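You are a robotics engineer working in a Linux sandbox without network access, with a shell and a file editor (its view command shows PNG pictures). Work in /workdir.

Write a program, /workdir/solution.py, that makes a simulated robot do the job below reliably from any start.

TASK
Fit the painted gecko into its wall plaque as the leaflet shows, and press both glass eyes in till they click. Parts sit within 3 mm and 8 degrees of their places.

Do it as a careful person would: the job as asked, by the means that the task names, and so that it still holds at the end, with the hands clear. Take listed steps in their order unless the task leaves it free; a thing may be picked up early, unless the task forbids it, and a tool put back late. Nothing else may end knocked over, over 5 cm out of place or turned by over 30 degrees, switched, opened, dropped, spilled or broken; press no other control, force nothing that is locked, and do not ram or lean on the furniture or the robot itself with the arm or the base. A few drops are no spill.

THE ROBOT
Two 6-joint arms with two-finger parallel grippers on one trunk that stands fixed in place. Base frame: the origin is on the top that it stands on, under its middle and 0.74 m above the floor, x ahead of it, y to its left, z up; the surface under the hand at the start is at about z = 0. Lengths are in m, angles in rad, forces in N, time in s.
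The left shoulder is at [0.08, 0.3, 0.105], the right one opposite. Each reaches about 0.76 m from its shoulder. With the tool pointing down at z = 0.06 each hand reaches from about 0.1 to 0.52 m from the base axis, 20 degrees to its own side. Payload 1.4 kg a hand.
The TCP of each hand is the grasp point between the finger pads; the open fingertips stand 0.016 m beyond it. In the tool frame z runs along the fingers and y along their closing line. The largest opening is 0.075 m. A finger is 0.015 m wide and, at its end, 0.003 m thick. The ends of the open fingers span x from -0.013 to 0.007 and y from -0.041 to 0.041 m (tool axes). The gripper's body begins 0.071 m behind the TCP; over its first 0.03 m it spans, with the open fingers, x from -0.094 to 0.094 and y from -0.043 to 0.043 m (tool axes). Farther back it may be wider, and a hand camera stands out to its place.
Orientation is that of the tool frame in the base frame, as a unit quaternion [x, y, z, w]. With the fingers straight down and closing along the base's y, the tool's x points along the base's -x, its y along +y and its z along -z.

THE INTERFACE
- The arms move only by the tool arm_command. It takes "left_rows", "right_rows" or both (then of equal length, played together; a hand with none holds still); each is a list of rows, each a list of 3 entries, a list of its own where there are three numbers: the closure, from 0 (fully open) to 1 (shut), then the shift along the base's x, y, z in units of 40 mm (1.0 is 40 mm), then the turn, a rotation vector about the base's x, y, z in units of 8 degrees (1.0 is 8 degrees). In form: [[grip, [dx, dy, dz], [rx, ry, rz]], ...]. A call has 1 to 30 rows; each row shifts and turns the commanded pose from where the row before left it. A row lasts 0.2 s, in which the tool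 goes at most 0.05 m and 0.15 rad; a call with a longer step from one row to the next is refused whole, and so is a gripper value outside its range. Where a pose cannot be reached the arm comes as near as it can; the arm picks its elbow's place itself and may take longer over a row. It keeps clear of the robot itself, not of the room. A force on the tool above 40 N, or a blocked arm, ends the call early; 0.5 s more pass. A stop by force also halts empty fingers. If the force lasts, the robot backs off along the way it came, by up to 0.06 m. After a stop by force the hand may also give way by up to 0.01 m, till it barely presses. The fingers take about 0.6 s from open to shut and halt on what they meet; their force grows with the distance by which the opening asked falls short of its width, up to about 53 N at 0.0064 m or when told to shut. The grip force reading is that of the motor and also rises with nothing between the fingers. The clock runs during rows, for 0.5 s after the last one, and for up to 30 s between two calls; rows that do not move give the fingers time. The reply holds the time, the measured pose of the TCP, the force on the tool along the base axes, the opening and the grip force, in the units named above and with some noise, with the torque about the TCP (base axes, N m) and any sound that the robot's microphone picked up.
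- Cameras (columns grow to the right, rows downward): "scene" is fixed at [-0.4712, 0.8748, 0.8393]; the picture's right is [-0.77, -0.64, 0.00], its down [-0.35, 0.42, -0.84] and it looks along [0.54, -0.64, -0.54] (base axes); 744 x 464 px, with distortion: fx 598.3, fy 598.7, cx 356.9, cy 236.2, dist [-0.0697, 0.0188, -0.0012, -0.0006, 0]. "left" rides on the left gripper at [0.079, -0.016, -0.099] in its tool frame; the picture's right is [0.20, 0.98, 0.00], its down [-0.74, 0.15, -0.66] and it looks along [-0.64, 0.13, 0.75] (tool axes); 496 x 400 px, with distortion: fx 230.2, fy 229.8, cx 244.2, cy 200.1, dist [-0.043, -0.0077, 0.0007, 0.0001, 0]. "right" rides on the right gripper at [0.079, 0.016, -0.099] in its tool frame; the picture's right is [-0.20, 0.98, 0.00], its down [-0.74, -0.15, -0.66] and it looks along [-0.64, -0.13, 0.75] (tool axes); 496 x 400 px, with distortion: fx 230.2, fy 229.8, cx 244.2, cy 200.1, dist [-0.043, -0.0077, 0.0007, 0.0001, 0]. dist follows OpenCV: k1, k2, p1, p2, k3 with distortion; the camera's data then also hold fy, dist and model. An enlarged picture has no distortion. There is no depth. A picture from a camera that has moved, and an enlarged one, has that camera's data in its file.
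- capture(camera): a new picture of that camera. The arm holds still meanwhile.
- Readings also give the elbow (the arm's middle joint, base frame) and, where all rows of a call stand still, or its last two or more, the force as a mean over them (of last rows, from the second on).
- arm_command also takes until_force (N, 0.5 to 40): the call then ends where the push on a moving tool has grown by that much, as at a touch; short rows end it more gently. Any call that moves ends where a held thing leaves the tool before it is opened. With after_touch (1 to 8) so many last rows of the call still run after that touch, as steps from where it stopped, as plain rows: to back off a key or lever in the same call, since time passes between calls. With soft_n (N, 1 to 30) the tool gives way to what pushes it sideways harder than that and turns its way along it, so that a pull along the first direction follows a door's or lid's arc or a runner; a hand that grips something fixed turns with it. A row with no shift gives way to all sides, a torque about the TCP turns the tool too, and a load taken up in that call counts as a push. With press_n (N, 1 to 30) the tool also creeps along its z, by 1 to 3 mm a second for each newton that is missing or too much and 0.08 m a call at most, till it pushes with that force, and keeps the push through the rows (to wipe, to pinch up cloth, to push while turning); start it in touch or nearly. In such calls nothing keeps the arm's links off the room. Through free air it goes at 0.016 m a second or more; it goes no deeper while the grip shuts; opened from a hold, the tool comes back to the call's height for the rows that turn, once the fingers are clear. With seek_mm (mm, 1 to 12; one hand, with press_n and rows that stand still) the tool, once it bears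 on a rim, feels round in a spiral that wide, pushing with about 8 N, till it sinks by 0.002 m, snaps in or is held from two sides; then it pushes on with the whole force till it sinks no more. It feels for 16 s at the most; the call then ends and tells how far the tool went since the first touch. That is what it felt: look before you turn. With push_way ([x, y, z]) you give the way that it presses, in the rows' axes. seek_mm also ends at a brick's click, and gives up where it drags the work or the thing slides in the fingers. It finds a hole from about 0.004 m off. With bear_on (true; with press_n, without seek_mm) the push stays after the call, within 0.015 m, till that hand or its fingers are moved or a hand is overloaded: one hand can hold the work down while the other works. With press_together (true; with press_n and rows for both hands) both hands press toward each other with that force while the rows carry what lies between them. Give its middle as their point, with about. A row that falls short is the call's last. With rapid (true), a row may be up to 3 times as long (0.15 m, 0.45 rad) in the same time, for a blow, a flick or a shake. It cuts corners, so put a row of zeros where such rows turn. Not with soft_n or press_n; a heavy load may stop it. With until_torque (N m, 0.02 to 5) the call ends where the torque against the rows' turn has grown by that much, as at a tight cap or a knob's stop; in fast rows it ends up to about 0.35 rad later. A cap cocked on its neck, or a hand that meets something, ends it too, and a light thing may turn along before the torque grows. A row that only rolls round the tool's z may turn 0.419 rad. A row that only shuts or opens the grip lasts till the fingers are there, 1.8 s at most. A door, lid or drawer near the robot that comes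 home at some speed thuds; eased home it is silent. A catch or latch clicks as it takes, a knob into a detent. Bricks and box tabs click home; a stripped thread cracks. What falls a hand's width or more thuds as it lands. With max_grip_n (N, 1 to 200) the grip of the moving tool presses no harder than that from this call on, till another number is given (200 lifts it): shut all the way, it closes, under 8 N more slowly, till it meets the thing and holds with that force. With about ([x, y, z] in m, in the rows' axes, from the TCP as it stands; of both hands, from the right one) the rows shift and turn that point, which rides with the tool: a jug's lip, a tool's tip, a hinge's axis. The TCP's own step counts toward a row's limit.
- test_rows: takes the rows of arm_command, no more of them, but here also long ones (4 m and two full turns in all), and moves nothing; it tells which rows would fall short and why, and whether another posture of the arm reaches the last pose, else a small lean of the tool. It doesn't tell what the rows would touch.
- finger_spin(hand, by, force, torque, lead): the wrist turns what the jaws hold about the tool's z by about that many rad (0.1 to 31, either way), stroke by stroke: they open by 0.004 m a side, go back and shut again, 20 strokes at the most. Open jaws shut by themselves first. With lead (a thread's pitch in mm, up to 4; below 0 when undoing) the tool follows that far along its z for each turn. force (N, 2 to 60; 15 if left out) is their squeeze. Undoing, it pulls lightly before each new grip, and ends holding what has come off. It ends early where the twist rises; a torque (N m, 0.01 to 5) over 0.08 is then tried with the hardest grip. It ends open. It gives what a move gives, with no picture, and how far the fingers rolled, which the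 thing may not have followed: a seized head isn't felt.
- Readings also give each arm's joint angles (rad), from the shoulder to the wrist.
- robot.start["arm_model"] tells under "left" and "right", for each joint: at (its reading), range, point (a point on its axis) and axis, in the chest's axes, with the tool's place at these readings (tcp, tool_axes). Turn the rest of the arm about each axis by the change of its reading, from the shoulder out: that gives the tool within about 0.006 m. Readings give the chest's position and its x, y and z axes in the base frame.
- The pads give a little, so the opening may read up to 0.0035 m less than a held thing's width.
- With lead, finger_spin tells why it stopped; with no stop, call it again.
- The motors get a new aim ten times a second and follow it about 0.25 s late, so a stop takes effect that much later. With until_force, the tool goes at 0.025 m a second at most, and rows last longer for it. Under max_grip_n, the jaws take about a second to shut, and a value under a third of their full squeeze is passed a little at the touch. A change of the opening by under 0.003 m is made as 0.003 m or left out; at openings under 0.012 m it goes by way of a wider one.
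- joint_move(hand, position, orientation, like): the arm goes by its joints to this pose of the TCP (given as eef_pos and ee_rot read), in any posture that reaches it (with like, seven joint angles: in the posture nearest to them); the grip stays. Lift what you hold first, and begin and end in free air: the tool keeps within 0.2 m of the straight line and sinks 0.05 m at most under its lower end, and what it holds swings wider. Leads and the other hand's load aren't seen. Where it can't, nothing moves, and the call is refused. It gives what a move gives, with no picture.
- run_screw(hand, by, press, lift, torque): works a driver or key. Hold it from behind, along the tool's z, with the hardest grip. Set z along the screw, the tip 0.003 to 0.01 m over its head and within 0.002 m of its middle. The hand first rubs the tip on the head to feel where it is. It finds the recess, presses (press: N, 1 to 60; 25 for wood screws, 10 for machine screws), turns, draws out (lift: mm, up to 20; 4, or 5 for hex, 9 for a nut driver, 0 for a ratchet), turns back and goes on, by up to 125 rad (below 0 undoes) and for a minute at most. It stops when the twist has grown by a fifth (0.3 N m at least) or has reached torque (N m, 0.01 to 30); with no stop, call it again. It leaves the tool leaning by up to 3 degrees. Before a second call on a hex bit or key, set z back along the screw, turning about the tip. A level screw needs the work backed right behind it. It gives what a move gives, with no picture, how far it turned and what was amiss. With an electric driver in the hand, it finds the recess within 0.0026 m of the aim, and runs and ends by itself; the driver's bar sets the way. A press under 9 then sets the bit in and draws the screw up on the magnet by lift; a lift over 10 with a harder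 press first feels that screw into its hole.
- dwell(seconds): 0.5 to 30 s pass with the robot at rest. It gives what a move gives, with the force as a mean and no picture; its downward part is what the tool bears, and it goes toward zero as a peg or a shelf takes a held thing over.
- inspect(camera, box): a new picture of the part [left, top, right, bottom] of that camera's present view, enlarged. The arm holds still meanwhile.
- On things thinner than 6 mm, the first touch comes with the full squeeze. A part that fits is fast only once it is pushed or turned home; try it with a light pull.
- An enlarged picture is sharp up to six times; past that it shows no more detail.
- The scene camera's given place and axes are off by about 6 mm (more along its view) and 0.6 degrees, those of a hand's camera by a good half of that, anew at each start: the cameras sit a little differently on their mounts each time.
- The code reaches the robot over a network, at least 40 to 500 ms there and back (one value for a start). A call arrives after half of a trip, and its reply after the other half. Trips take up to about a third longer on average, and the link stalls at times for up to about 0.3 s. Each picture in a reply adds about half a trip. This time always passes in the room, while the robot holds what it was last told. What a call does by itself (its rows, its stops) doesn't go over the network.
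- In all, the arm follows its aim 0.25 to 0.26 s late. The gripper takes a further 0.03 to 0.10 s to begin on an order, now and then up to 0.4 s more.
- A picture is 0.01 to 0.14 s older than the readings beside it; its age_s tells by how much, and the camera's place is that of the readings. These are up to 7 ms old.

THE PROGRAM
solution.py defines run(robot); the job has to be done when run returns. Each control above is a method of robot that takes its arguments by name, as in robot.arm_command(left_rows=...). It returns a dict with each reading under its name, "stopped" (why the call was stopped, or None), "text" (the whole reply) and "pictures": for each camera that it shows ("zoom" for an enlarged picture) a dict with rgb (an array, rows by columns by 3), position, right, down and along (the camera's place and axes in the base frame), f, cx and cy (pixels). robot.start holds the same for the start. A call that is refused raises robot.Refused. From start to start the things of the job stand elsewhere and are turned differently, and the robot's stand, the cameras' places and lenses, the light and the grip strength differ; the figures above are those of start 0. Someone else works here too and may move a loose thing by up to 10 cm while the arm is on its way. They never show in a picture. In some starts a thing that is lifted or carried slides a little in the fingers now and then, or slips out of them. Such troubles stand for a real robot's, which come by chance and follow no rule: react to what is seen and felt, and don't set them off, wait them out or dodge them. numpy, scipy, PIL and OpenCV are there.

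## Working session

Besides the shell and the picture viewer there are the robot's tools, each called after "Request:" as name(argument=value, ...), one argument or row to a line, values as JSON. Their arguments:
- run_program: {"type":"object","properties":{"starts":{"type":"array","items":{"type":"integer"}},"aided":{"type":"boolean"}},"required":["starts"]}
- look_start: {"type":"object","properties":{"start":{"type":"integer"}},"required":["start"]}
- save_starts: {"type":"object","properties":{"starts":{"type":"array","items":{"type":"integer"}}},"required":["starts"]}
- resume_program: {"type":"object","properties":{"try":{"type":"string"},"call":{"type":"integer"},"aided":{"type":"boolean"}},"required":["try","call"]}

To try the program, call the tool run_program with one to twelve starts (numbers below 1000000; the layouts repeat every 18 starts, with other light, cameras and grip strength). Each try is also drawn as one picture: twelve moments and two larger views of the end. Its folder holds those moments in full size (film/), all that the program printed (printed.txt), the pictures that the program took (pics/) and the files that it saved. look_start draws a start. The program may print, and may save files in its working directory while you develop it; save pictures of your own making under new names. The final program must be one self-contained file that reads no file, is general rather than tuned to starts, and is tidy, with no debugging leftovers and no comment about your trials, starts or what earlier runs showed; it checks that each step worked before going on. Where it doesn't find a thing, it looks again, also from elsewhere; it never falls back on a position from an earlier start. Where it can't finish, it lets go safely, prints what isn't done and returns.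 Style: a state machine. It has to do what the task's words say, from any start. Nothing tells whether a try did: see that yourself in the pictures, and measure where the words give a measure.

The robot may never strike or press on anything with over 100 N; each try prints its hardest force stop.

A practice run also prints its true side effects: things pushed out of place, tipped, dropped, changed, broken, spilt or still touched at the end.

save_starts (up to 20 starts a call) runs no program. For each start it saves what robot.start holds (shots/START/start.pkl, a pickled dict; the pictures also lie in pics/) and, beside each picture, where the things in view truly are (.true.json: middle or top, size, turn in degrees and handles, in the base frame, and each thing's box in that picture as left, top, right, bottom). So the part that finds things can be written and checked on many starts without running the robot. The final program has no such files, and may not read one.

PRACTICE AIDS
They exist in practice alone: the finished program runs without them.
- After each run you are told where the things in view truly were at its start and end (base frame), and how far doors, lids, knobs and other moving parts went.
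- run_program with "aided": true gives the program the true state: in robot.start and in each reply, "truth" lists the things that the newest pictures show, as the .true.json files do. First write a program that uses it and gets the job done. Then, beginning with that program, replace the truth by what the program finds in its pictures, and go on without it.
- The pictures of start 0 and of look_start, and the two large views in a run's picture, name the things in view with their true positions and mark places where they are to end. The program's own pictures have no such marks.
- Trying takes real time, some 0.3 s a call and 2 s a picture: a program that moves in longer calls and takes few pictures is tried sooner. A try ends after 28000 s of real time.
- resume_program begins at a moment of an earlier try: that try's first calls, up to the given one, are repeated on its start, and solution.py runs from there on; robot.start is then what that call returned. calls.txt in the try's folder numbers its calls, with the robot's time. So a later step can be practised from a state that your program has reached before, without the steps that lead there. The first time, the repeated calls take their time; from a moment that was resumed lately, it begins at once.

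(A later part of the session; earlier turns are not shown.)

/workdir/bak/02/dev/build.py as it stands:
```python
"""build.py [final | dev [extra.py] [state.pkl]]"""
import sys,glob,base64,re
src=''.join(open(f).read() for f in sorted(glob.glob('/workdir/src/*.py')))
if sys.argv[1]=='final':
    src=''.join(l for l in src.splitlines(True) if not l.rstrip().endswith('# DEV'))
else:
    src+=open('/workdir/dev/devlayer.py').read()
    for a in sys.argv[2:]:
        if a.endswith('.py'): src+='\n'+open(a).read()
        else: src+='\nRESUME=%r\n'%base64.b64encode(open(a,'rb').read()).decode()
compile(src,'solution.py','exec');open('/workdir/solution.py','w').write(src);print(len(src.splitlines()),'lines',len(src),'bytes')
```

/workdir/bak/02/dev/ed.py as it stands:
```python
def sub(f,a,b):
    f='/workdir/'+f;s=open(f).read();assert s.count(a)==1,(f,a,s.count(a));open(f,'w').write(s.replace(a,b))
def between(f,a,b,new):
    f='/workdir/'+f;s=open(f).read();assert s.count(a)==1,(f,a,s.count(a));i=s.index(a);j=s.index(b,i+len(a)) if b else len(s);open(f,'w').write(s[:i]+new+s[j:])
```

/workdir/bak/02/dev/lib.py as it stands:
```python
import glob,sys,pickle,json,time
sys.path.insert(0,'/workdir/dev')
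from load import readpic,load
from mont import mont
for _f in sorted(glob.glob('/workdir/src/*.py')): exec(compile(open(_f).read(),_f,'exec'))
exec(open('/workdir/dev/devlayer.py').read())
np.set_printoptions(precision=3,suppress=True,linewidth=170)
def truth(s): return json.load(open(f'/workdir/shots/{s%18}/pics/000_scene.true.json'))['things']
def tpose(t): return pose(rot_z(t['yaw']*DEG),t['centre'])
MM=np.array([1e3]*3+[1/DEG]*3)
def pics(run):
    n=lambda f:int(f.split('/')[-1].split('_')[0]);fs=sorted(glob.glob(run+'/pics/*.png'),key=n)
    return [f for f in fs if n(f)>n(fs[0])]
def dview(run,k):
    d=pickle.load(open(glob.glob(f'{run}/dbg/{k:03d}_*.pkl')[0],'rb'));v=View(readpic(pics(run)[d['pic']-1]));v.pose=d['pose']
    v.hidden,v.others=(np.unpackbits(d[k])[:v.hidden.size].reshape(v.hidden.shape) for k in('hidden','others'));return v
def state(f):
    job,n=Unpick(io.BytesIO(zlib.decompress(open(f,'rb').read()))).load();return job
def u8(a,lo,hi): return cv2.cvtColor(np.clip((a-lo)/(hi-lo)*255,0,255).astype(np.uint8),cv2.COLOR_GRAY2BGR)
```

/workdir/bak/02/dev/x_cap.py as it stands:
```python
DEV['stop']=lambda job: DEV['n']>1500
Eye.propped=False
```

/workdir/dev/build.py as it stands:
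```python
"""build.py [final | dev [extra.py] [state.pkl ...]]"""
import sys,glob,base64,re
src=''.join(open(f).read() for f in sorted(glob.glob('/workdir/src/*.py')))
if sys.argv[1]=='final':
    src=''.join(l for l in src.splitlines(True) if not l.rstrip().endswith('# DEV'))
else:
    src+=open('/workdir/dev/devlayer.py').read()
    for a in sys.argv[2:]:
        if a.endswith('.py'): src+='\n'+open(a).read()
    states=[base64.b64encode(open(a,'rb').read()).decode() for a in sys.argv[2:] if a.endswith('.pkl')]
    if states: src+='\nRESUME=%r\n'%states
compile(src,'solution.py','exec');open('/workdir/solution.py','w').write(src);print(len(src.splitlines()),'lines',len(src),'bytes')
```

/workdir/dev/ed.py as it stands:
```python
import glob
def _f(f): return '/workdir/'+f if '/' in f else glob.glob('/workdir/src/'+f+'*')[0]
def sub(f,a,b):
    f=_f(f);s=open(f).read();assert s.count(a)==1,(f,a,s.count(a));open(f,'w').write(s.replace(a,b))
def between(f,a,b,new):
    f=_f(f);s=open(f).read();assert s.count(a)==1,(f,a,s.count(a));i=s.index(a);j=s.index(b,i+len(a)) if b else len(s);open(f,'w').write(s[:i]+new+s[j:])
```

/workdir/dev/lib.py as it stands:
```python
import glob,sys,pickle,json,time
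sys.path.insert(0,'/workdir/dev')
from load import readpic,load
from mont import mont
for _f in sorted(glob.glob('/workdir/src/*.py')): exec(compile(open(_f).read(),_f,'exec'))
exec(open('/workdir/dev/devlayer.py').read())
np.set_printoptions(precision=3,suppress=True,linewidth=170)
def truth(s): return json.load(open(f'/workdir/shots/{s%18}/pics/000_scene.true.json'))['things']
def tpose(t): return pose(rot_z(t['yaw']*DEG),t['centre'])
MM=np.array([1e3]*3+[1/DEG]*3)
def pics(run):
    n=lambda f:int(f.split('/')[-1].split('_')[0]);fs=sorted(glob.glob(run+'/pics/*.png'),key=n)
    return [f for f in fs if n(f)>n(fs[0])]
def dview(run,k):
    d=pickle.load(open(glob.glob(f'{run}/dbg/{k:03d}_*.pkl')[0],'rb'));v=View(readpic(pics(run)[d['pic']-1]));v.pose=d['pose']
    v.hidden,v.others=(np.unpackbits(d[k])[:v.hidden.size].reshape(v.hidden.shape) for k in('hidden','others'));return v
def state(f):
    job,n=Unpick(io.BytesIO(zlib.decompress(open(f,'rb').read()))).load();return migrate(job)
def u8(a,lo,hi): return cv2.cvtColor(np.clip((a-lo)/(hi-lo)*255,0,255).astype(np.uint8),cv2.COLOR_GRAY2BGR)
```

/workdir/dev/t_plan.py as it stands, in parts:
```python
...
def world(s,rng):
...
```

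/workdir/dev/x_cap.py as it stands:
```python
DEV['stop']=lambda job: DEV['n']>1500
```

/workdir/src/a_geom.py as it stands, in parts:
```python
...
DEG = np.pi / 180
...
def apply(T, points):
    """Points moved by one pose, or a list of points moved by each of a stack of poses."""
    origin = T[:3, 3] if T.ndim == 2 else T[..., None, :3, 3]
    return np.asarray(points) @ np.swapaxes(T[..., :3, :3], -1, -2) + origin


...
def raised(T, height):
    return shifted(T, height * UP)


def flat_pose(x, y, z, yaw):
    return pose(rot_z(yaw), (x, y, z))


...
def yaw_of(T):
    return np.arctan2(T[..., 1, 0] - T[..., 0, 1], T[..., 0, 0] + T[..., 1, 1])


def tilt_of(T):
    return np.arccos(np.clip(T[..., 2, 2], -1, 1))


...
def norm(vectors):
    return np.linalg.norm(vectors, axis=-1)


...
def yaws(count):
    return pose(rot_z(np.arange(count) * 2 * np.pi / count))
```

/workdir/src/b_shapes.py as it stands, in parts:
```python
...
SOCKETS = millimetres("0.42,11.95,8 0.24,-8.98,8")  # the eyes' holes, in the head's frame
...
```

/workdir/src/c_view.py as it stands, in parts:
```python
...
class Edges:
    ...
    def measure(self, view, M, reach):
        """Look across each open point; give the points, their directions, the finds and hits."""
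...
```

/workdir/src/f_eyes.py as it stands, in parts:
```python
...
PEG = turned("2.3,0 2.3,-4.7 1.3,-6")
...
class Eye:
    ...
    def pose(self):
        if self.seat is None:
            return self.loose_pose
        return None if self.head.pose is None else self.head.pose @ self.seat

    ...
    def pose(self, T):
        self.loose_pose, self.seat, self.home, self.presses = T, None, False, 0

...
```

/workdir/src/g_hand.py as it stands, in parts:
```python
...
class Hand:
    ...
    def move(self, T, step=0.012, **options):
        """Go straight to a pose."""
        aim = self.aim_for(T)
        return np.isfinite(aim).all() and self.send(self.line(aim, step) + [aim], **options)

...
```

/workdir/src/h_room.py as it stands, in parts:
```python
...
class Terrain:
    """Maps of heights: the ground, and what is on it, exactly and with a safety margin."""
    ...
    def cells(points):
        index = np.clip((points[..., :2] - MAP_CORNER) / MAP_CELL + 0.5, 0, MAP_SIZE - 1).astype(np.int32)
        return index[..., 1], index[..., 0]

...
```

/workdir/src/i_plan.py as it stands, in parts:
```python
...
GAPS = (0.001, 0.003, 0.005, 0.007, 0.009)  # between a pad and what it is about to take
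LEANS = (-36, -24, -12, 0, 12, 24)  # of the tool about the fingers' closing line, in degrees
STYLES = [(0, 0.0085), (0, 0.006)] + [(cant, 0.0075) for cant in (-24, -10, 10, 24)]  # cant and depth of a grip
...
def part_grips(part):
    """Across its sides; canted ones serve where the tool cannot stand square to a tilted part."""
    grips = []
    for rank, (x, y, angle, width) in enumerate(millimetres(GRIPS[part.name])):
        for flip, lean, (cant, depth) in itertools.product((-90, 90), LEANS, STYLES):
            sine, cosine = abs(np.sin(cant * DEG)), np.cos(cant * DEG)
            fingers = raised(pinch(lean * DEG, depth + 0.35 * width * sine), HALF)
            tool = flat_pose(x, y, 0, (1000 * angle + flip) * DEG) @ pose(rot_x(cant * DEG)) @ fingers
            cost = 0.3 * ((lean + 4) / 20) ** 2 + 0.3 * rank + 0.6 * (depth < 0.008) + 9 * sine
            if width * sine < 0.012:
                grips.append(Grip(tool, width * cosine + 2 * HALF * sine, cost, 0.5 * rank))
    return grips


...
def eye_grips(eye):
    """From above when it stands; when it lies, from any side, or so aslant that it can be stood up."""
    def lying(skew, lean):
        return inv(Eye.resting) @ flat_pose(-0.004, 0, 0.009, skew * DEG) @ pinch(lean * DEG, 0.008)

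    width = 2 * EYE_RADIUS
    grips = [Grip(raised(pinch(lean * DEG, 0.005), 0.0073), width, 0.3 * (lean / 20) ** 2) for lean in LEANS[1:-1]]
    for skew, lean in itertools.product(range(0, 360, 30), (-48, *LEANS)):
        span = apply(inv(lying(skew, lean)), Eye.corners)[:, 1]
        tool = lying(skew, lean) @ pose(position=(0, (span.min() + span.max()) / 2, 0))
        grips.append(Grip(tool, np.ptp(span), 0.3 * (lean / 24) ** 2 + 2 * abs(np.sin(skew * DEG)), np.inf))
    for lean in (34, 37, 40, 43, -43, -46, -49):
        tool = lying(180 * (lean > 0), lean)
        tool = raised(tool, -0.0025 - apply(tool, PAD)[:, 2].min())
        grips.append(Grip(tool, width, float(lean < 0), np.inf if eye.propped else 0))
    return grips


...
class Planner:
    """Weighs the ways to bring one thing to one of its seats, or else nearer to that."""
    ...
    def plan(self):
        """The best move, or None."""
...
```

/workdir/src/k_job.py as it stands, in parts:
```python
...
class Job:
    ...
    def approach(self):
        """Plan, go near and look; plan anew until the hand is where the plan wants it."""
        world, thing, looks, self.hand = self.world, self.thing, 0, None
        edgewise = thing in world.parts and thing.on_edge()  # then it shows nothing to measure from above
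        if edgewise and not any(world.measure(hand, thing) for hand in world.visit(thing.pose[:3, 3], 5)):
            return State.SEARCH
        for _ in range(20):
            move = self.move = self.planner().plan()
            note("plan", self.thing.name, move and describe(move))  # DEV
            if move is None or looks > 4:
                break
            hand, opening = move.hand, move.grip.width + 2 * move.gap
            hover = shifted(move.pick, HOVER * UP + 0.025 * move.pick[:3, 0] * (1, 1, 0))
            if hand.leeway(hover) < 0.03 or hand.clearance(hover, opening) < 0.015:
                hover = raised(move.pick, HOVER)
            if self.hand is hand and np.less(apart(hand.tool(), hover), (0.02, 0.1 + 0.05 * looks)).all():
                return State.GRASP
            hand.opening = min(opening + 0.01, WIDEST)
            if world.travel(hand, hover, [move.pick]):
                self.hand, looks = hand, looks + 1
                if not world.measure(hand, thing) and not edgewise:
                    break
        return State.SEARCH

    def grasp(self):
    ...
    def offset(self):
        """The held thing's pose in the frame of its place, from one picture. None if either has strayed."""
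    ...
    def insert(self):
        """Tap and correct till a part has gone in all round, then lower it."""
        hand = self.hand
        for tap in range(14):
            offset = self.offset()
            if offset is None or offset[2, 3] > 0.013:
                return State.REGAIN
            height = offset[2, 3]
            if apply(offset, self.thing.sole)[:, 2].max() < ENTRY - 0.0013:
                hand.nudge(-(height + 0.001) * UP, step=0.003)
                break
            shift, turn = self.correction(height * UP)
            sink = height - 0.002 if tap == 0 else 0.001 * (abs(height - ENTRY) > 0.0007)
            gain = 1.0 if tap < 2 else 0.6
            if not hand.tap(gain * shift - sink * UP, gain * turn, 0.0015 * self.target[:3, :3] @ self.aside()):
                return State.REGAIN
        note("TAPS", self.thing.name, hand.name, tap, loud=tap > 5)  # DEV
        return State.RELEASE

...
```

Request:
run_program(
  starts=[13,17,0,1,2,4],
  aided=true,
)

```text
start 13: the program ran to its end; ended at 652 s after 531 calls; force stops 0; side effects: none; picture: runs/025_start13/film.png
truly, at the start (base frame, m): gecko plaque middle [0.379, 0.053, 0.008], turned -90.0 degrees; gecko body middle [0.326, 0.499, 0.008], turned -178.0 degrees; gecko head middle [0.238, -0.201, 0.018], turned 6.0 degrees; thick tail piece middle [0.339, -0.318, 0.018], turned -33.0 degrees; curled tail piece middle [0.202, 0.149, 0.008], turned -136.0 degrees; right front leg middle [0.219, -0.121, 0.008], turned -117.0 degrees; left front leg middle [0.379, 0.301, 0.018], turned -107.0 degrees; right hind leg middle [0.381, 0.387, 0.018], turned -173.0 degrees; left hind leg middle [0.353, -0.206, 0.018], turned -60.0 degrees; glass eye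 middle [0.455, 0.319, 0.021], turned -92.0 degrees; glass eye middle [0.616, 0.409, 0.006], turned 177.0 degrees; right gecko board middle [0.36, -0.245, 0.005], turned -90.0 degrees; left gecko board middle [0.356, 0.343, 0.009], turned -92.0 degrees; gecko leaflet middle [0.621, 0.031, 0.133], turned -92.0 degrees
truly, at the end (base frame, m): gecko plaque middle [0.379, 0.053, 0.008], turned -90.0 degrees; gecko body middle [0.377, 0.083, 0.018], turned -89.0 degrees; gecko head middle [0.385, 0.165, 0.018], turned -89.0 degrees; thick tail piece middle [0.382, -0.013, 0.018], turned -89.0 degrees; curled tail piece middle [0.342, -0.045, 0.018], turned -89.0 degrees; right front leg middle [0.424, 0.121, 0.018], turned -91.0 degrees; left front leg middle [0.336, 0.14, 0.018], turned -90.0 degrees; right hind leg middle [0.427, 0.043, 0.018], turned -90.0 degrees; left hind leg middle [0.338, 0.033, 0.018], turned -90.0 degrees; glass eye middle [0.397, 0.164, 0.029], turned -113.0 degrees; glass eye middle [0.376, 0.164, 0.029], turned -141.0 degrees; left gecko board middle [0.356, 0.343, 0.009], turned -92.0 degrees
445 t547 HEARD [heard: snap]
513 t636 HEARD [heard: snap]
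The gecko is in its plaque and both eyes are pressed home.
531 t652 end: calls 531 pics 159 real 810 attempts [1 1 2 1 1 1 1 2 2 4]

start 17: the program ran to its end; ended at 814 s after 524 calls; force stops 0; side effects: none; picture: runs/025_start17/film.png
truly, at the start (base frame, m): gecko plaque middle [0.32, 0.05, 0.008], turned -90.0 degrees; gecko body middle [0.5, 0.336, 0.008], turned 131.0 degrees; gecko head middle [0.476, -0.316, 0.008], turned 46.0 degrees; thick tail piece middle [0.132, 0.009, 0.008], turned 106.0 degrees; curled tail piece middle [0.151, 0.215, 0.008], turned -72.0 degrees; right front leg middle [0.395, -0.353, 0.017], turned -79.0 degrees; left front leg middle [0.335, 0.304, 0.018], turned -105.0 degrees; right hind leg middle [0.351, 0.42, 0.018], turned 48.0 degrees; left hind leg middle [0.303, -0.206, 0.018], turned -60.0 degrees; glass eye middle [0.41, 0.325, 0.021], turned -90.0 degrees; left gecko board middle [0.31, 0.345, 0.009], turned -90.0 degrees; right gecko board middle [0.31, -0.245, 0.005], turned -90.0 degrees; gecko leaflet middle [0.566, 0.044, 0.133], turned -89.0 degrees; right herb greenhouse board middle [0.45, -0.37, -0.289], turned -90.0 degrees
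truly, at the end (base frame, m): gecko plaque middle [0.32, 0.05, 0.008], turned -90.0 degrees; gecko body middle [0.319, 0.08, 0.018], turned -90.0 degrees; gecko head middle [0.327, 0.161, 0.018], turned -90.0 degrees; thick tail piece middle [0.324, -0.015, 0.018], turned -90.0 degrees; curled tail piece middle [0.284, -0.048, 0.018], turned -90.0 degrees; right front leg middle [0.366, 0.117, 0.018], turned -89.0 degrees; left front leg middle [0.279, 0.137, 0.018], turned -90.0 degrees; right hind leg middle [0.369, 0.038, 0.018], turned -90.0 degrees; left hind leg middle [0.279, 0.03, 0.018], turned -90.0 degrees; glass eye middle [0.338, 0.16, 0.029], turned -115.0 degrees; glass eye middle [0.317, 0.16, 0.029], turned -139.0 degrees; left gecko board middle [0.31, 0.345, 0.009], turned -90.0 degrees; right gecko board middle [0.31, -0.245, 0.005], turned -90.0 degrees
401 t624 TAPS right hind leg left 8
452 t711 HEARD [heard: snap]
503 t788 HEARD [heard: snap]
The gecko is in its plaque and both eyes are pressed home.
524 t813 end: calls 524 pics 169 real 1000 attempts [2 2 1 1 1 2 1 1 2 2]

start 0: the program ran to its end; ended at 722 s after 466 calls; force stops 0; side effects: none; picture: runs/025_start0/film.png
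truly, at the start (base frame, m): gecko plaque middle [0.325, -0.056, 0.008], turned -91.0 degrees; gecko body middle [0.383, 0.351, 0.018], turned -159.0 degrees; gecko head middle [0.175, -0.214, 0.008], turned -130.0 degrees; thick tail piece middle [0.251, -0.444, 0.018], turned -141.0 degrees; curled tail piece middle [0.24, 0.282, 0.018], turned 66.0 degrees; right front leg middle [0.42, -0.377, 0.018], turned -9.0 degrees; left front leg middle [0.335, 0.204, 0.018], turned -105.0 degrees; right hind leg middle [0.458, 0.26, 0.014], turned -96.0 degrees; left hind leg middle [0.299, -0.304, 0.018], turned -60.0 degrees; glass eye middle [0.41, 0.225, 0.021], turned -90.0 degrees; glass eye middle [0.279, 0.397, 0.006], turned -8.0 degrees; left gecko board middle [0.31, 0.245, 0.009], turned -90.0 degrees; right gecko board middle [0.306, -0.343, 0.005], turned -90.0 degrees; gecko leaflet middle [0.565, -0.034, 0.133], turned -91.0 degrees
truly, at the end (base frame, m): gecko plaque middle [0.325, -0.055, 0.008], turned -91.0 degrees; gecko body middle [0.324, -0.025, 0.018], turned -92.0 degrees; thick tail piece middle [0.328, -0.121, 0.018], turned -89.0 degrees; curled tail piece middle [0.288, -0.152, 0.018], turned -91.0 degrees; right front leg middle [0.372, 0.012, 0.018], turned -91.0 degrees; left front leg middle [0.284, 0.032, 0.018], turned -91.0 degrees; right hind leg middle [0.374, -0.067, 0.018], turned -92.0 degrees; left hind leg middle [0.284, -0.075, 0.018], turned -91.0 degrees; glass eye middle [0.324, 0.055, 0.029], turned 74.0 degrees; glass eye middle [0.345, 0.056, 0.029], turned 169.0 degrees; right gecko board middle [0.306, -0.343, 0.005], turned -90.0 degrees; left gecko board middle [0.31, 0.245, 0.009], turned -90.0 degrees
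337 t512 TAPS right hind leg left 8
384 t594 HEARD [heard: snap]
451 t701 HEARD [heard: snap]
The gecko is in its plaque and both eyes are pressed home.
466 t722 end: calls 466 pics 149 real 906 attempts [2 1 1 2 1 1 1 1 2 2]

start 1: the program ran to its end; ended at 565 s after 467 calls; force stops 0; side effects: none; picture: runs/025_start1/film.png
truly, at the start (base frame, m): gecko plaque middle [0.32, 0.0, 0.008], turned -90.0 degrees; gecko body middle [0.305, 0.388, 0.018], turned 85.0 degrees; gecko head middle [0.175, -0.194, 0.016], turned -43.0 degrees; thick tail piece middle [0.174, -0.418, 0.008], turned -8.0 degrees; curled tail piece middle [0.162, 0.198, 0.014], turned 155.0 degrees; right front leg middle [0.358, -0.377, 0.018], turned -157.0 degrees; left front leg middle [0.335, 0.254, 0.018], turned -105.0 degrees; right hind leg middle [0.2, 0.305, 0.018], turned -136.0 degrees; left hind leg middle [0.303, -0.256, 0.018], turned -60.0 degrees; glass eye middle [0.41, 0.275, 0.021], turned -90.0 degrees; glass eye middle [0.189, 0.43, 0.006], turned -39.0 degrees; left gecko board middle [0.31, 0.295, 0.009], turned -90.0 degrees; right gecko board middle [0.31, -0.295, 0.005], turned -90.0 degrees; gecko leaflet middle [0.572, -0.023, 0.133], turned -91.0 degrees
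truly, at the end (base frame, m): gecko plaque middle [0.32, 0.0, 0.008], turned -90.0 degrees; gecko body middle [0.318, 0.03, 0.018], turned -90.0 degrees; gecko head middle [0.327, 0.111, 0.018], turned -91.0 degrees; thick tail piece middle [0.323, -0.065, 0.018], turned -89.0 degrees; curled tail piece middle [0.283, -0.098, 0.018], turned -89.0 degrees; right front leg middle [0.366, 0.067, 0.018], turned -91.0 degrees; left front leg middle [0.279, 0.087, 0.018], turned -90.0 degrees; right hind leg middle [0.369, -0.01, 0.018], turned -90.0 degrees; left hind leg middle [0.28, -0.019, 0.018], turned -90.0 degrees; glass eye middle [0.318, 0.111, 0.029], turned 81.0 degrees; glass eye middle [0.339, 0.111, 0.029], turned 176.0 degrees; left gecko board middle [0.31, 0.295, 0.009], turned -90.0 degrees; right gecko board middle [0.31, -0.295, 0.005], turned -90.0 degrees
384 t464 HEARD [heard: snap]
452 t550 HEARD [heard: snap]
The gecko is in its plaque and both eyes are pressed home.
467 t565 end: calls 467 pics 141 real 715 attempts [1 1 2 1 1 1 1 2 2 2]

start 2: the program ran to its end; ended at 571 s after 473 calls; force stops 0; side effects: none; picture: runs/025_start2/film.png
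truly, at the start (base frame, m): gecko plaque middle [0.379, -0.045, 0.008], turned -92.0 degrees; gecko body middle [0.266, 0.23, 0.018], turned -143.0 degrees; gecko head middle [0.45, -0.364, 0.018], turned 112.0 degrees; thick tail piece middle [0.333, -0.434, 0.018], turned 106.0 degrees; curled tail piece middle [0.285, 0.375, 0.008], turned 158.0 degrees; right front leg middle [0.532, -0.343, 0.008], turned -159.0 degrees; left front leg middle [0.385, 0.204, 0.018], turned -105.0 degrees; right hind leg middle [0.528, 0.298, 0.008], turned 32.0 degrees; left hind leg middle [0.353, -0.306, 0.018], turned -60.0 degrees; glass eye middle [0.46, 0.225, 0.021], turned -90.0 degrees; glass eye middle [0.515, 0.455, 0.006], turned -99.0 degrees; left gecko board middle [0.36, 0.245, 0.009], turned -90.0 degrees; right gecko board middle [0.36, -0.345, 0.005], turned -90.0 degrees; gecko leaflet middle [0.623, -0.022, 0.133], turned -92.0 degrees
truly, at the end (base frame, m): gecko plaque middle [0.379, -0.045, 0.008], turned -92.0 degrees; gecko body middle [0.379, -0.014, 0.018], turned -92.0 degrees; gecko head middle [0.39, 0.066, 0.018], turned -92.0 degrees; thick tail piece middle [0.381, -0.111, 0.018], turned -92.0 degrees; curled tail piece middle [0.34, -0.141, 0.018], turned -92.0 degrees; right front leg middle [0.428, 0.021, 0.018], turned -92.0 degrees; left front leg middle [0.341, 0.044, 0.018], turned -92.0 degrees; right hind leg middle [0.428, -0.057, 0.018], turned -92.0 degrees; left hind leg middle [0.338, -0.063, 0.018], turned -92.0 degrees; glass eye middle [0.402, 0.066, 0.029], turned 54.0 degrees; glass eye middle [0.381, 0.066, 0.029], turned -170.0 degrees; right gecko board middle [0.36, -0.345, 0.005], turned -90.0 degrees
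410 t496 HEARD [heard: snap]
458 t556 HEARD [heard: snap]
The gecko is in its plaque and both eyes are pressed home.
473 t571 end: calls 473 pics 142 real 711 attempts [1 1 1 2 1 1 1 1 2 4]

start 4: the program ran to its end; ended at 762 s after 508 calls; force stops 0; side effects: none; picture: runs/025_start4/film.png
truly, at the start (base frame, m): gecko plaque middle [0.37, 0.0, 0.008], turned -90.0 degrees; gecko body middle [0.356, 0.396, 0.018], turned 98.0 degrees; gecko head middle [0.189, -0.352, 0.008], turned -135.0 degrees; thick tail piece middle [0.449, -0.202, 0.018], turned -3.0 degrees; curled tail piece middle [0.304, 0.263, 0.018], turned 101.0 degrees; right front leg middle [0.352, -0.369, 0.018], turned -164.0 degrees; left front leg middle [0.385, 0.254, 0.018], turned -105.0 degrees; right hind leg middle [0.274, 0.394, 0.018], turned -91.0 degrees; left hind leg middle [0.353, -0.256, 0.018], turned -60.0 degrees; glass eye middle [0.46, 0.275, 0.021], turned -90.0 degrees; glass eye middle [0.442, 0.17, 0.006], turned -31.0 degrees; right gecko board middle [0.36, -0.295, 0.005], turned -90.0 degrees; left gecko board middle [0.36, 0.295, 0.009], turned -90.0 degrees; gecko leaflet middle [0.614, 0.014, 0.133], turned -93.0 degrees
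truly, at the end (base frame, m): gecko plaque middle [0.37, 0.0, 0.008], turned -90.0 degrees; gecko body middle [0.368, 0.031, 0.018], turned -91.0 degrees; gecko head middle [0.377, 0.112, 0.018], turned -90.0 degrees; thick tail piece middle [0.374, -0.065, 0.018], turned -89.0 degrees; curled tail piece middle [0.334, -0.098, 0.018], turned -90.0 degrees; right front leg middle [0.417, 0.067, 0.018], turned -90.0 degrees; left front leg middle [0.329, 0.087, 0.018], turned -90.0 degrees; right hind leg middle [0.419, -0.01, 0.018], turned -91.0 degrees; left hind leg middle [0.329, -0.02, 0.018], turned -90.0 degrees; glass eye middle [0.368, 0.111, 0.029], turned -106.0 degrees; glass eye middle [0.389, 0.111, 0.029], turned 138.0 degrees; right gecko board middle [0.36, -0.295, 0.005], turned -90.0 degrees; left gecko board middle [0.36, 0.295, 0.009], turned -90.0 degrees
363 t537 REGAIN right hind leg 0.0127
443 t664 HEARD [heard: snap]
493 t742 HEARD [heard: snap]
The gecko is in its plaque and both eyes are pressed home.
508 t762 end: calls 508 pics 169 real 884 attempts [1 2 2 1 1 1 1 2 3 2]
```

View /workdir/runs/025_start17/film.png

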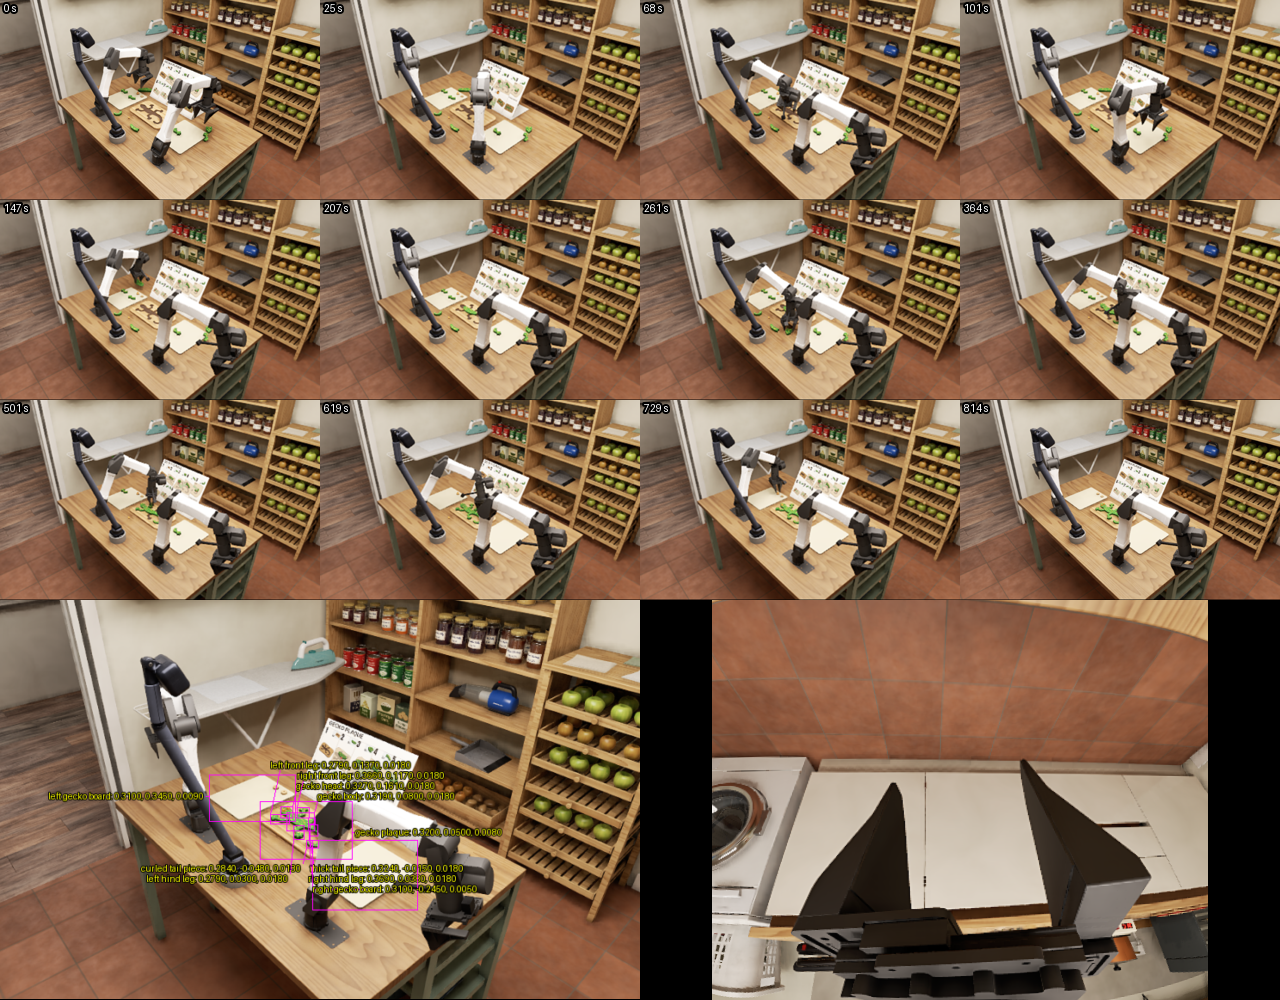

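```bash
cd /workdir; cat > dev/brief.py <<'E'
import sys,re
for r in sys.argv[1:]:
    out=[];cur=''
    for l in open(r+'/log.txt'):
        w=l.split()
        if len(w)>3 and w[2]=='==':
            name=' '.join(w[4:])
            s=w[3]
            if s in('SEARCH','REGAIN','RETREAT','SET_DOWN','GIVE_UP','PRESS'): out.append('%s:%s(%s)'%(w[0],s,name))
            if s=='CHOOSE' and cur in('GRASP',): out.append('%s:NOGRASP(%s)'%(w[0],name))
            cur=s
        elif 'held up' in l: out.append(w[0]+':HELDUP')
        elif 'resync' in l: out.append(w[0]+':resync')
        elif 'pushed' in l and 'True' in l: out.append('snap@'+w[3])
        elif ' TAPS ' in l and int(w[-1])>5: out.append(w[0]+':taps'+w[-1])
        elif ' PEG ' in l and '==' not in l: out.append('peg')
    print(r[5:],' '.join(out))
E
python3 dev/brief.py runs/025*
```

```text
025_start0 84:SET_DOWN(body) 184:SEARCH(curled tail) 337:taps8 peg 374:PRESS(eye) snap@13 peg peg peg 440:PRESS(eye) snap@17
025_start1 144:SET_DOWN(thick tail) 311:SET_DOWN(right hind leg) peg 374:PRESS(eye) snap@13 peg peg peg 441:PRESS(eye) snap@17
025_start13 153:SET_DOWN(thick tail) 331:SET_DOWN(right hind leg) 369:resync 373:NOGRASP(eye) 375:resync 378:resync 392:resync 392:SET_DOWN(eye) peg 435:PRESS(eye) snap@13 peg peg peg 502:PRESS(eye) snap@17
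025_start17 95:SET_DOWN(body) 146:SET_DOWN(head) 282:SET_DOWN(right front leg) 401:taps8 peg 439:PRESS(eye) snap@25 peg 492:PRESS(eye) snap@17
025_start2 169:SET_DOWN(curled tail) 344:SET_DOWN(eye) 356:resync peg 385:PRESS(eye) 400:PRESS(eye) snap@13 peg 447:PRESS(eye) snap@17
025_start4 137:SET_DOWN(head) 193:SET_DOWN(thick tail) 363:REGAIN(right hind leg) 393:SET_DOWN(eye) peg 432:PRESS(eye) snap@17 peg 481:PRESS(eye) snap@21
```

```bash
cd /workdir; awk '$1>=362 && $1<=395' runs/025_start13/log.txt | cut -c1-170 | grep -v "== \|hold change" | head -40; echo; awk '$1>=385 && $1<=411' runs/025_start2/log.txt | cut -c1-190 | grep -v "== \|saw"; echo;  awk '$1>=350 && $1<=365' runs/025_start4/log.txt | cut -c1-170 | grep -v "saw"
```

```text
362 t435 TAPS right hind leg left 1
367 t440   saw 105 right hind leg [1.00 0.98]  [0.4439 0.0369 0.0192] yaw -91.1 tilt 0.1 [72 62]
367 t440   saw 105 plaque [1.00 0.00]  [0.3958 0.0476 0.0094] yaw -90.7 tilt 1.4 [2 1 148]
367 t440 SEAT raw right hind leg [-0.08 -0.30 -1.34 -1.42 0.34 -0.39]
367 t440 SEAT right hind leg [-0.88 -0.82 0.00 -1.42 0.34 -0.39] -0.0090
367 t440 plan eye left stop(0.36,0.36) c4.1 lean-36 w12 gap7 gc0.7
368 t440 go left [0.6110 0.4011 0.0629] 3
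369 t446 resync left [0.56 -2.61 -6.13]
370 t446   saw 106 eye [1.00 0.00] z 0.0072 miss -4.2 [0.6349 0.4008 0.0103] yaw 175.3 tilt 87.7 [68 0 0]
370 t446 plan eye left stop(0.36,0.36) c4.0 lean-36 w12 gap7 gc0.7
372 t449   saw 107 eye [0.85 0.00] z 0.0066 miss -1.6 [0.6520 0.3991 0.0024] yaw -164.6 tilt 112.7 [68 0 0]
372 t449 correction [1.49 -3.12 -0.29 -14.55 0.00 -20.02]
373 t451 plan eye left stop(0.36,0.36) c4.1 lean-36 w12 gap7 gc0.7
374 t451 go left [0.6184 0.3911 0.0636] 1
375 t453 resync left [6.49 1.90 15.60]
376 t453   saw 108 eye [0.98 0.00] z 0.0153 miss 1.5 [0.6402 0.3997 0.0141] yaw 175.2 tilt 87.5 [62 0 0]
376 t453 plan eye left stop(0.36,0.36) c4.1 lean-36 w12 gap7 gc0.7
377 t453 go left [0.6166 0.4004 0.0723] 1
378 t456 resync left [-6.20 0.34 -8.61]
379 t456   saw 109 eye [0.97 0.00] z 0.0072 miss -4.8 [0.6310 0.4012 0.0153] yaw -166.7 tilt 102.6 [68 0 0]
379 t456 plan eye left stop(0.36,0.36) c4.0 lean-36 w12 gap7 gc0.7
381 t459   saw 110 eye [0.99 0.00] z 0.0079 miss -4.9 [0.6359 0.3994 0.0105] yaw 176.5 tilt 86.8 [70 0 0]
381 t459 correction [-0.99 -1.70 -0.13 2.46 -0.00 3.39]
387 t468 ground [1.12 -1.83 0.52] [4.30 1.00 4.10]
387 t468 at pick [1.12 -1.83 0.07] [-1.05 -1.74 0.68 0.01 -0.27 0.08]
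388 t469 width 0.0110 0.0120
390 t470   MISS 111 eye NONE 
390 t470 onward left stop(0.36,0.36) c3.0 lean0 w12 gap0 gc0.0
391 t470 go left [0.3600 0.3601 0.0681] 1
392 t476 resync left [-3.07 -2.31 -5.30]
393 t476   MISS 112 eye NONE 

385 t462 EYE [-0.05 -0.01 1.53 -0.00 -0.08 0.00] [58 9 0] [0.79 1.00 0.00]
386 t462 go left [0.3795 0.0643 0.0739] 1
388 t466 press offset [0.93 2.92 21.97]
390 t468 press offset [2.12 2.21 10.16]
393 t473 pushed 5 [0.50 -0.01 -5.00] F [0.11 1.08 7.18] tip [0.0000 0.0000 0.0000] turn [0.73 -0.86 -0.13] False
394 t475 pushed 9 [1.20 0.51 -7.91] F [-2.43 1.45 8.74] tip [1.34 1.42 -0.67] turn [0.92 -0.87 0.21] False
395 t477 pushed 13 [0.84 1.21 -12.04] F [-0.55 -0.27 13.25] tip [2.02 3.03 -1.92] turn [1.32 -0.96 0.15] False
396 t479 pushed 17 [1.61 1.04 -15.91] F [-2.42 0.68 16.79] tip [2.59 3.60 -2.68] turn [1.63 -1.11 0.09] False
400 t484 EYE [0.01 -0.11 0.57 0.68 -0.10 -0.00] [68 28 0] [0.85 1.00 0.00]
401 t484 go left [0.3762 0.0615 0.0729] 1
403 t485 press offset [0.18 -0.16 23.37]
405 t487 press offset [-0.21 -0.13 9.57]
408 t492 pushed 5 [0.50 -0.01 -5.00] F [1.18 -0.49 7.92] tip [0.0000 0.0000 0.0000] turn [0.45 -0.92 -0.11] False
409 t494 pushed 9 [1.74 -0.28 -7.54] F [-1.56 0.60 9.66] tip [1.16 -0.03 -0.57] turn [0.47 -1.13 -0.11] False
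410 t496 HEARD [heard: snap]
410 t496 pushed 13 [1.81 0.00 -11.21] F [-3.67 1.15 11.64] tip [0.95 1.09 -2.06] turn [0.80 -0.98 -0.11] True

353 t523 at pick [0.4465 0.2665 0.3411] [-0.10 0.52 -0.33 -0.01 -0.01 -0.10]
354 t525 width 0.0127 0.0139
356 t527 hold change [-0.77 -0.46 0.40 0.08 0.01 0.25]
356 t527 == CARRY right hind leg
356 t527 onward left final c1.8 lean0 w14 gap0 gc0.0
357 t527 go left [0.4275 -0.0192 0.0749] 1
358 t531 == ALIGN right hind leg
359 t531 hold change [0.19 0.09 -0.22 0.13 0.05 0.03]
359 t531 offset [-0.89 -2.72 35.51 -0.66 0.35 0.42] F [4.80 -2.40 1.70] lag [2.66 -1.57 2.02]
361 t534 hold change [-0.00 0.03 -0.00 0.00 0.01 0.08]
361 t534 offset [1.30 2.76 17.71 0.37 0.32 0.47] F [1.90 -1.90 0.20] lag [1.29 -0.58 3.85]
362 t537 == INSERT right hind leg
363 t537 hold change [-0.23 -0.16 0.15 -0.06 0.02 -0.05]
363 t537 offset [-0.51 4.01 14.00 0.17 -0.04 0.21] F [4.70 -5.00 0.20] lag [0.5561 0.1974 -0.6076]
363 t537 == REGAIN right hind leg
363 t537 REGAIN right hind leg 0.0127
365 t539 hold change [0.18 0.10 -0.13 0.15 0.05 0.01]
365 t539 == CARRY right hind leg
365 t539 onward left final c2.8 lean0 w14 gap0 gc0.0
```

```bash
cd /workdir; cat > /tmp/e.py <<'E'
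import sys;sys.path.insert(0,'dev')
from ed import *
sub('k_job','''            if offset is None or offset[2, 3] > 0.013:
''','''            if offset is None or offset[2, 3] > (0.013 if tap else 0.018):
''')
E
python3 /tmp/e.py; cat > dev/t_grid.py <<'E'
from t_plan import *
from multiprocessing import Pool
XS=np.arange(.12,.67,.06);YS=np.arange(-.6,.61,.08)
def one(a):
    cv2.setNumThreads(1)
    i,x,y=a;rng=np.random.default_rng(i);w=world(int(rng.integers(18)),rng)
    k=int(rng.integers(8)) if sys.argv[1]=='part' else 8
    for p in w.parts[:k]: p.pose=w.plaque.pose@p.place
    th=w.parts[k] if k<8 else max(w.eyes,key=lambda e:tilt_of(e.pose))
    if k==8: y=abs(y) if 0 else y
    t=Terrain(w,without=th)
    for n in range(30):
        T=flat_pose(x+rng.uniform(-.03,.03),y+rng.uniform(-.04,.04),0,rng.uniform(0,7))@th.resting
        h=t.exact[t.cells(apply(T,th.cloud))]
        if np.ptp(h)<.001 and h.max()<.017 and min(norm(T[:3,3]-hh.base) for hh in w.hands)>.1: break
    else: return '  -  ',None
    th.pose=T=raised(T,h.max());tot=0
    for n in range(4):
        seats=np.concatenate([w.parts[1].pose@pose(position=SOCKETS[i])@yaws(24) for i in (0,1)]) if k==8 else (w.plaque.pose@th.place)[None]
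        m=Planner(w,th,seats).plan()
        if m is None: return ' NON%d'%n,(th.name,T[:3,3],yaw_of(T)/DEG)
        tot=max(tot,m.cost);th.pose=m.goal
        if m.final: return '%d:%-3.0f'%(n,tot),None
    return ' LOOP',(th.name,T[:3,3],yaw_of(T)/DEG)
if __name__=='__main__':
    A=[(i+1000*int(sys.argv[2]),x,y) for i,(x,y) in enumerate(itertools.product(XS,YS))]
    R=Pool(2).map(one,A,4)
    print('     '+' '.join('%5.2f'%y for y in YS))
    for i,x in enumerate(XS): print('%.2f '%x+' '.join(r[0] for r in R[i*len(YS):(i+1)*len(YS)]))
    for r in R:
        if r[1]: print(r)
E
time python3 dev/t_grid.py part 0; time python3 dev/t_grid.py eye 0
```

```text
     -0.60 -0.52 -0.44 -0.36 -0.28 -0.20 -0.12 -0.04  0.04  0.12  0.20  0.28  0.36  0.44  0.52  0.60
0.12 0:2   1:3   0:2   1:17  1:6   0:3   1:3   0:0   0:1   0:1   0:6     -   1:5   0:0   0:1   0:0  
0.18 0:0   0:1   0:0   0:3   1:5   0:1   0:1   0:1   0:1   0:0   0:3   0:1   0:2   0:1   0:1   0:2  
0.24 0:2   0:1   0:1   0:2   1:3   0:2   0:0   0:1   0:1   0:1   0:1   0:2   0:3   1:3   1:3   0:1  
0.30 0:0   0:0   1:3   0:2   1:3   0:3   0:1     -   0:1   0:0   1:3   0:0   1:3   0:2   1:3   0:0  
0.36 0:1   0:1   0:1   0:1   0:1   0:1   0:0   0:1     -     -   0:3   0:0   0:0   0:0   0:1   0:1  
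0.42 0:2   0:1   0:4   0:1   1:3   0:2   0:3   0:3   1:3   0:0     -   0:1   0:0   0:1   0:1   0:3  
0.48 1:4   1:5   0:3   0:2   0:2   0:1   1:4     -   0:1     -   0:2   0:2   0:1   0:1   0:2   0:1  
0.54 0:5   1:4   1:4   1:4   1:4     -     -     -     -     -   0:2   0:1   1:3   0:1   0:1    NON0
0.60  NON0 0:4   0:1   1:4    NON0   -     -     -     -     -     -   1:5   0:4   1:4    NON0 0:8  
0.66  NON0  NON0 0:7   1:6    NON0  NON0   -     -     -     -     -   1:14   NON0 1:14  1:9    NON0
(' NON0', ('body', array([0.536, 0.624, 0.008]), np.float64(125.96523898706657)))
(' NON0', ('right front leg', array([ 0.612, -0.631,  0.008]), np.float64(100.71535643439788)))
(' NON0', ('head', array([ 0.616, -0.304,  0.008]), np.float64(21.348434927081254)))
(' NON0', ('body', array([0.607, 0.539, 0.008]), np.float64(109.79798728529697)))
(' NON0', ('left hind leg', array([ 0.634, -0.576,  0.008]), np.float64(72.17812694960666)))
(' NON0', ('left front leg', array([ 0.668, -0.56 ,  0.008]), np.float64(-154.41441919966826)))
(' NON0', ('right front leg', array([ 0.649, -0.288,  0.008]), np.float64(-20.33607424158564)))
(' NON0', ('body', array([ 0.639, -0.216,  0.008]), np.float64(3.9541914846606594)))
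(' NON0', ('head', array([0.682, 0.341, 0.008]), np.float64(-41.17674531803712)))
(' NON0', ('left hind leg', array([0.664, 0.618, 0.008]), np.float64(18.336833040702384)))
real	0m37.875s
user	1m10.885s
sys	0m2.447s
multiprocessing.pool.RemoteTraceback: 
"""
Traceback (most recent call last):
  File "/workdir/dev/t_grid.py", line 9, in one
    th=w.parts[k] if k<8 else max(w.eyes,key=lambda e:tilt_of(e.pose))
                              ~~~^^^^^^^^^^^^^^^^^^^^^^^^^^^^^^^^^^^^^
ValueError: max() iterable argument is empty
"""

The above exception was the direct cause of the following exception:

Traceback (most recent call last):
  File "/workdir/dev/t_grid.py", line 27, in <module>
    R=Pool(2).map(one,A,4)
ValueError: max() iterable argument is empty

real	0m44.896s
user	1m25.833s
sys	0m2.450s
```

```bash
cd /workdir; cat > /tmp/e.py <<'E'
import sys;sys.path.insert(0,'dev')
from ed import *
sub('i_plan','LEANS = (-36, -24, -12, 0, 12, 24)','LEANS = (-46, -36, -24, -12, 0, 12, 24)')
sub('i_plan','for lean in LEANS[1:-1]]','for lean in LEANS[2:-1]]')
sub('i_plan','(-48, *LEANS)','LEANS')
sub('i_plan','''0.6 * (depth < 0.008) + 9 * sine
''','''0.6 * (depth < 0.008) + 9 * sine
            flat = 6 * (lean < -40)  # the camera sees little then, but the arm reaches furthest
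''')
sub('i_plan','cost, 0.5 * rank))','cost + flat, 0.5 * rank + flat))')
sub('k_job','''                if not world.measure(hand, thing) and not edgewise:
                    break
''','''                if not world.measure(hand, thing) and not edgewise:
                    world.setbacks.append((hand, move.pick, 1))
                    break
''')
sub('dev/t_grid.py','int(rng.integers(18))','int(rng.choice([0,1,2,4,8,13,16]))')
E
python3 /tmp/e.py; time python3 dev/t_grid.py part 0 | tail -12; time python3 dev/t_grid.py eye 0
```

```text
0.30 0:0   0:0   1:3   0:1   0:1   0:3     -     -   0:2     -   1:3   0:0   0:2   1:4   1:3   0:0  
0.36 0:2   0:1   0:1   0:1   0:2   0:1     -     -     -     -   1:3   0:0   0:1   0:1   0:1   0:2  
0.42 0:2   0:1   1:4   0:1   1:3   0:2   0:2   0:3     -   0:1     -   0:1   0:0   0:2   0:1   0:3  
0.48 1:4   1:4   0:1   0:2   0:2     -     -   1:4   0:1     -   0:3   0:1   0:1   0:1   0:3   0:1  
0.54 0:5   1:4   1:3   1:3   1:4     -     -     -     -     -     -   0:1   1:3   0:1   0:1    NON0
0.60 1:15  0:4   0:1   1:4   1:4   1:15    -     -     -     -     -   1:9   0:1   1:6    NON0 0:8  
0.66 1:11   NON0 0:7   1:8   1:14    -     -     -     -     -    NON0 1:10   NON0 1:12  1:9   1:18 
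(' NON0', ('body', array([0.536, 0.624, 0.008]), np.float64(125.96523898706657)))
(' NON0', ('body', array([0.607, 0.539, 0.008]), np.float64(109.79798728529697)))
(' NON0', ('left front leg', array([ 0.668, -0.56 ,  0.008]), np.float64(-154.41441919966826)))
(' NON0', ('left front leg', array([0.642, 0.222, 0.008]), np.float64(-36.8717934948307)))
(' NON0', ('head', array([0.682, 0.341, 0.008]), np.float64(-41.17674531803712)))
     -0.60 -0.52 -0.44 -0.36 -0.28 -0.20 -0.12 -0.04  0.04  0.12  0.20  0.28  0.36  0.44  0.52  0.60
0.12 1:3   0:3   1:3   1:6   1:5   1:3   1:4   0:2   0:1   1:3   1:4     -   1:7   0:1   0:1   0:1  
0.18 1:4   1:3   0:2   1:4   0:2   0:2   0:2   1:3   0:2   0:2   0:2   0:1   0:2   0:3   0:1   0:2  
0.24 0:2   0:3   0:1   1:3   0:2   1:4   0:2   0:2   1:3   0:1   0:3   1:3   1:3   1:3   0:1   1:3  
0.30 1:3   0:2   1:3   0:2   1:4   0:2   0:2   0:3   0:1   1:3   1:3   0:1   1:3   1:3   1:3   0:1  
0.36 0:3   1:4   0:2   1:3   1:3   0:2   0:1   0:2   1:5   0:2   1:3   0:3   0:2   0:2   0:1   0:1  
0.42 1:4   0:3   1:3   1:12  1:3   1:3   1:4   0:3   0:2   1:5   0:3   0:2   0:1   1:3   1:3   0:1  
0.48 1:4   0:2   1:5   1:4   1:4   1:3   1:5   1:4   1:6   1:4   1:3   1:4   0:1   0:3   1:3   0:2  
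0.54 1:6   1:4   0:2   1:3   1:6     -   0:7   1:5   1:5     -     -   1:3   1:3   0:3   0:2   1:6  
0.60 1:9   1:5   1:4   1:4   1:6    NON0   -     -     -     -     -    NON0 1:5   1:5   1:6   0:2  
0.66 1:8    NON0 1:6   0:2    NON0   -     -     -     -     -    NON0 1:6   1:6   0:2   0:2    NON0
(' NON0', ('eye', array([ 0.607, -0.222,  0.006]), np.float64(-158.69857015451612)))
(' NON0', ('eye', array([0.629, 0.254, 0.006]), np.float64(111.40751455836268)))
(' NON0', ('eye', array([ 0.668, -0.56 ,  0.006]), np.float64(-154.41441919966826)))
(' NON0', ('eye', array([ 0.649, -0.288,  0.006]), np.float64(-20.33607424158564)))
(' NON0', ('eye', array([0.661, 0.21 , 0.006]), np.float64(-35.54520529228976)))
(' NON0', ('eye', array([0.664, 0.618, 0.006]), np.float64(18.336833040702384)))
real	0m43.605s
user	1m21.099s
sys	0m2.664s

real	0m48.449s
user	1m32.633s
sys	0m2.425s
```

```bash
cd /workdir; python3 dev/build.py dev dev/x_cap.py; cp -r src bak/06
```

```text
2656 lines 133500 bytes
```

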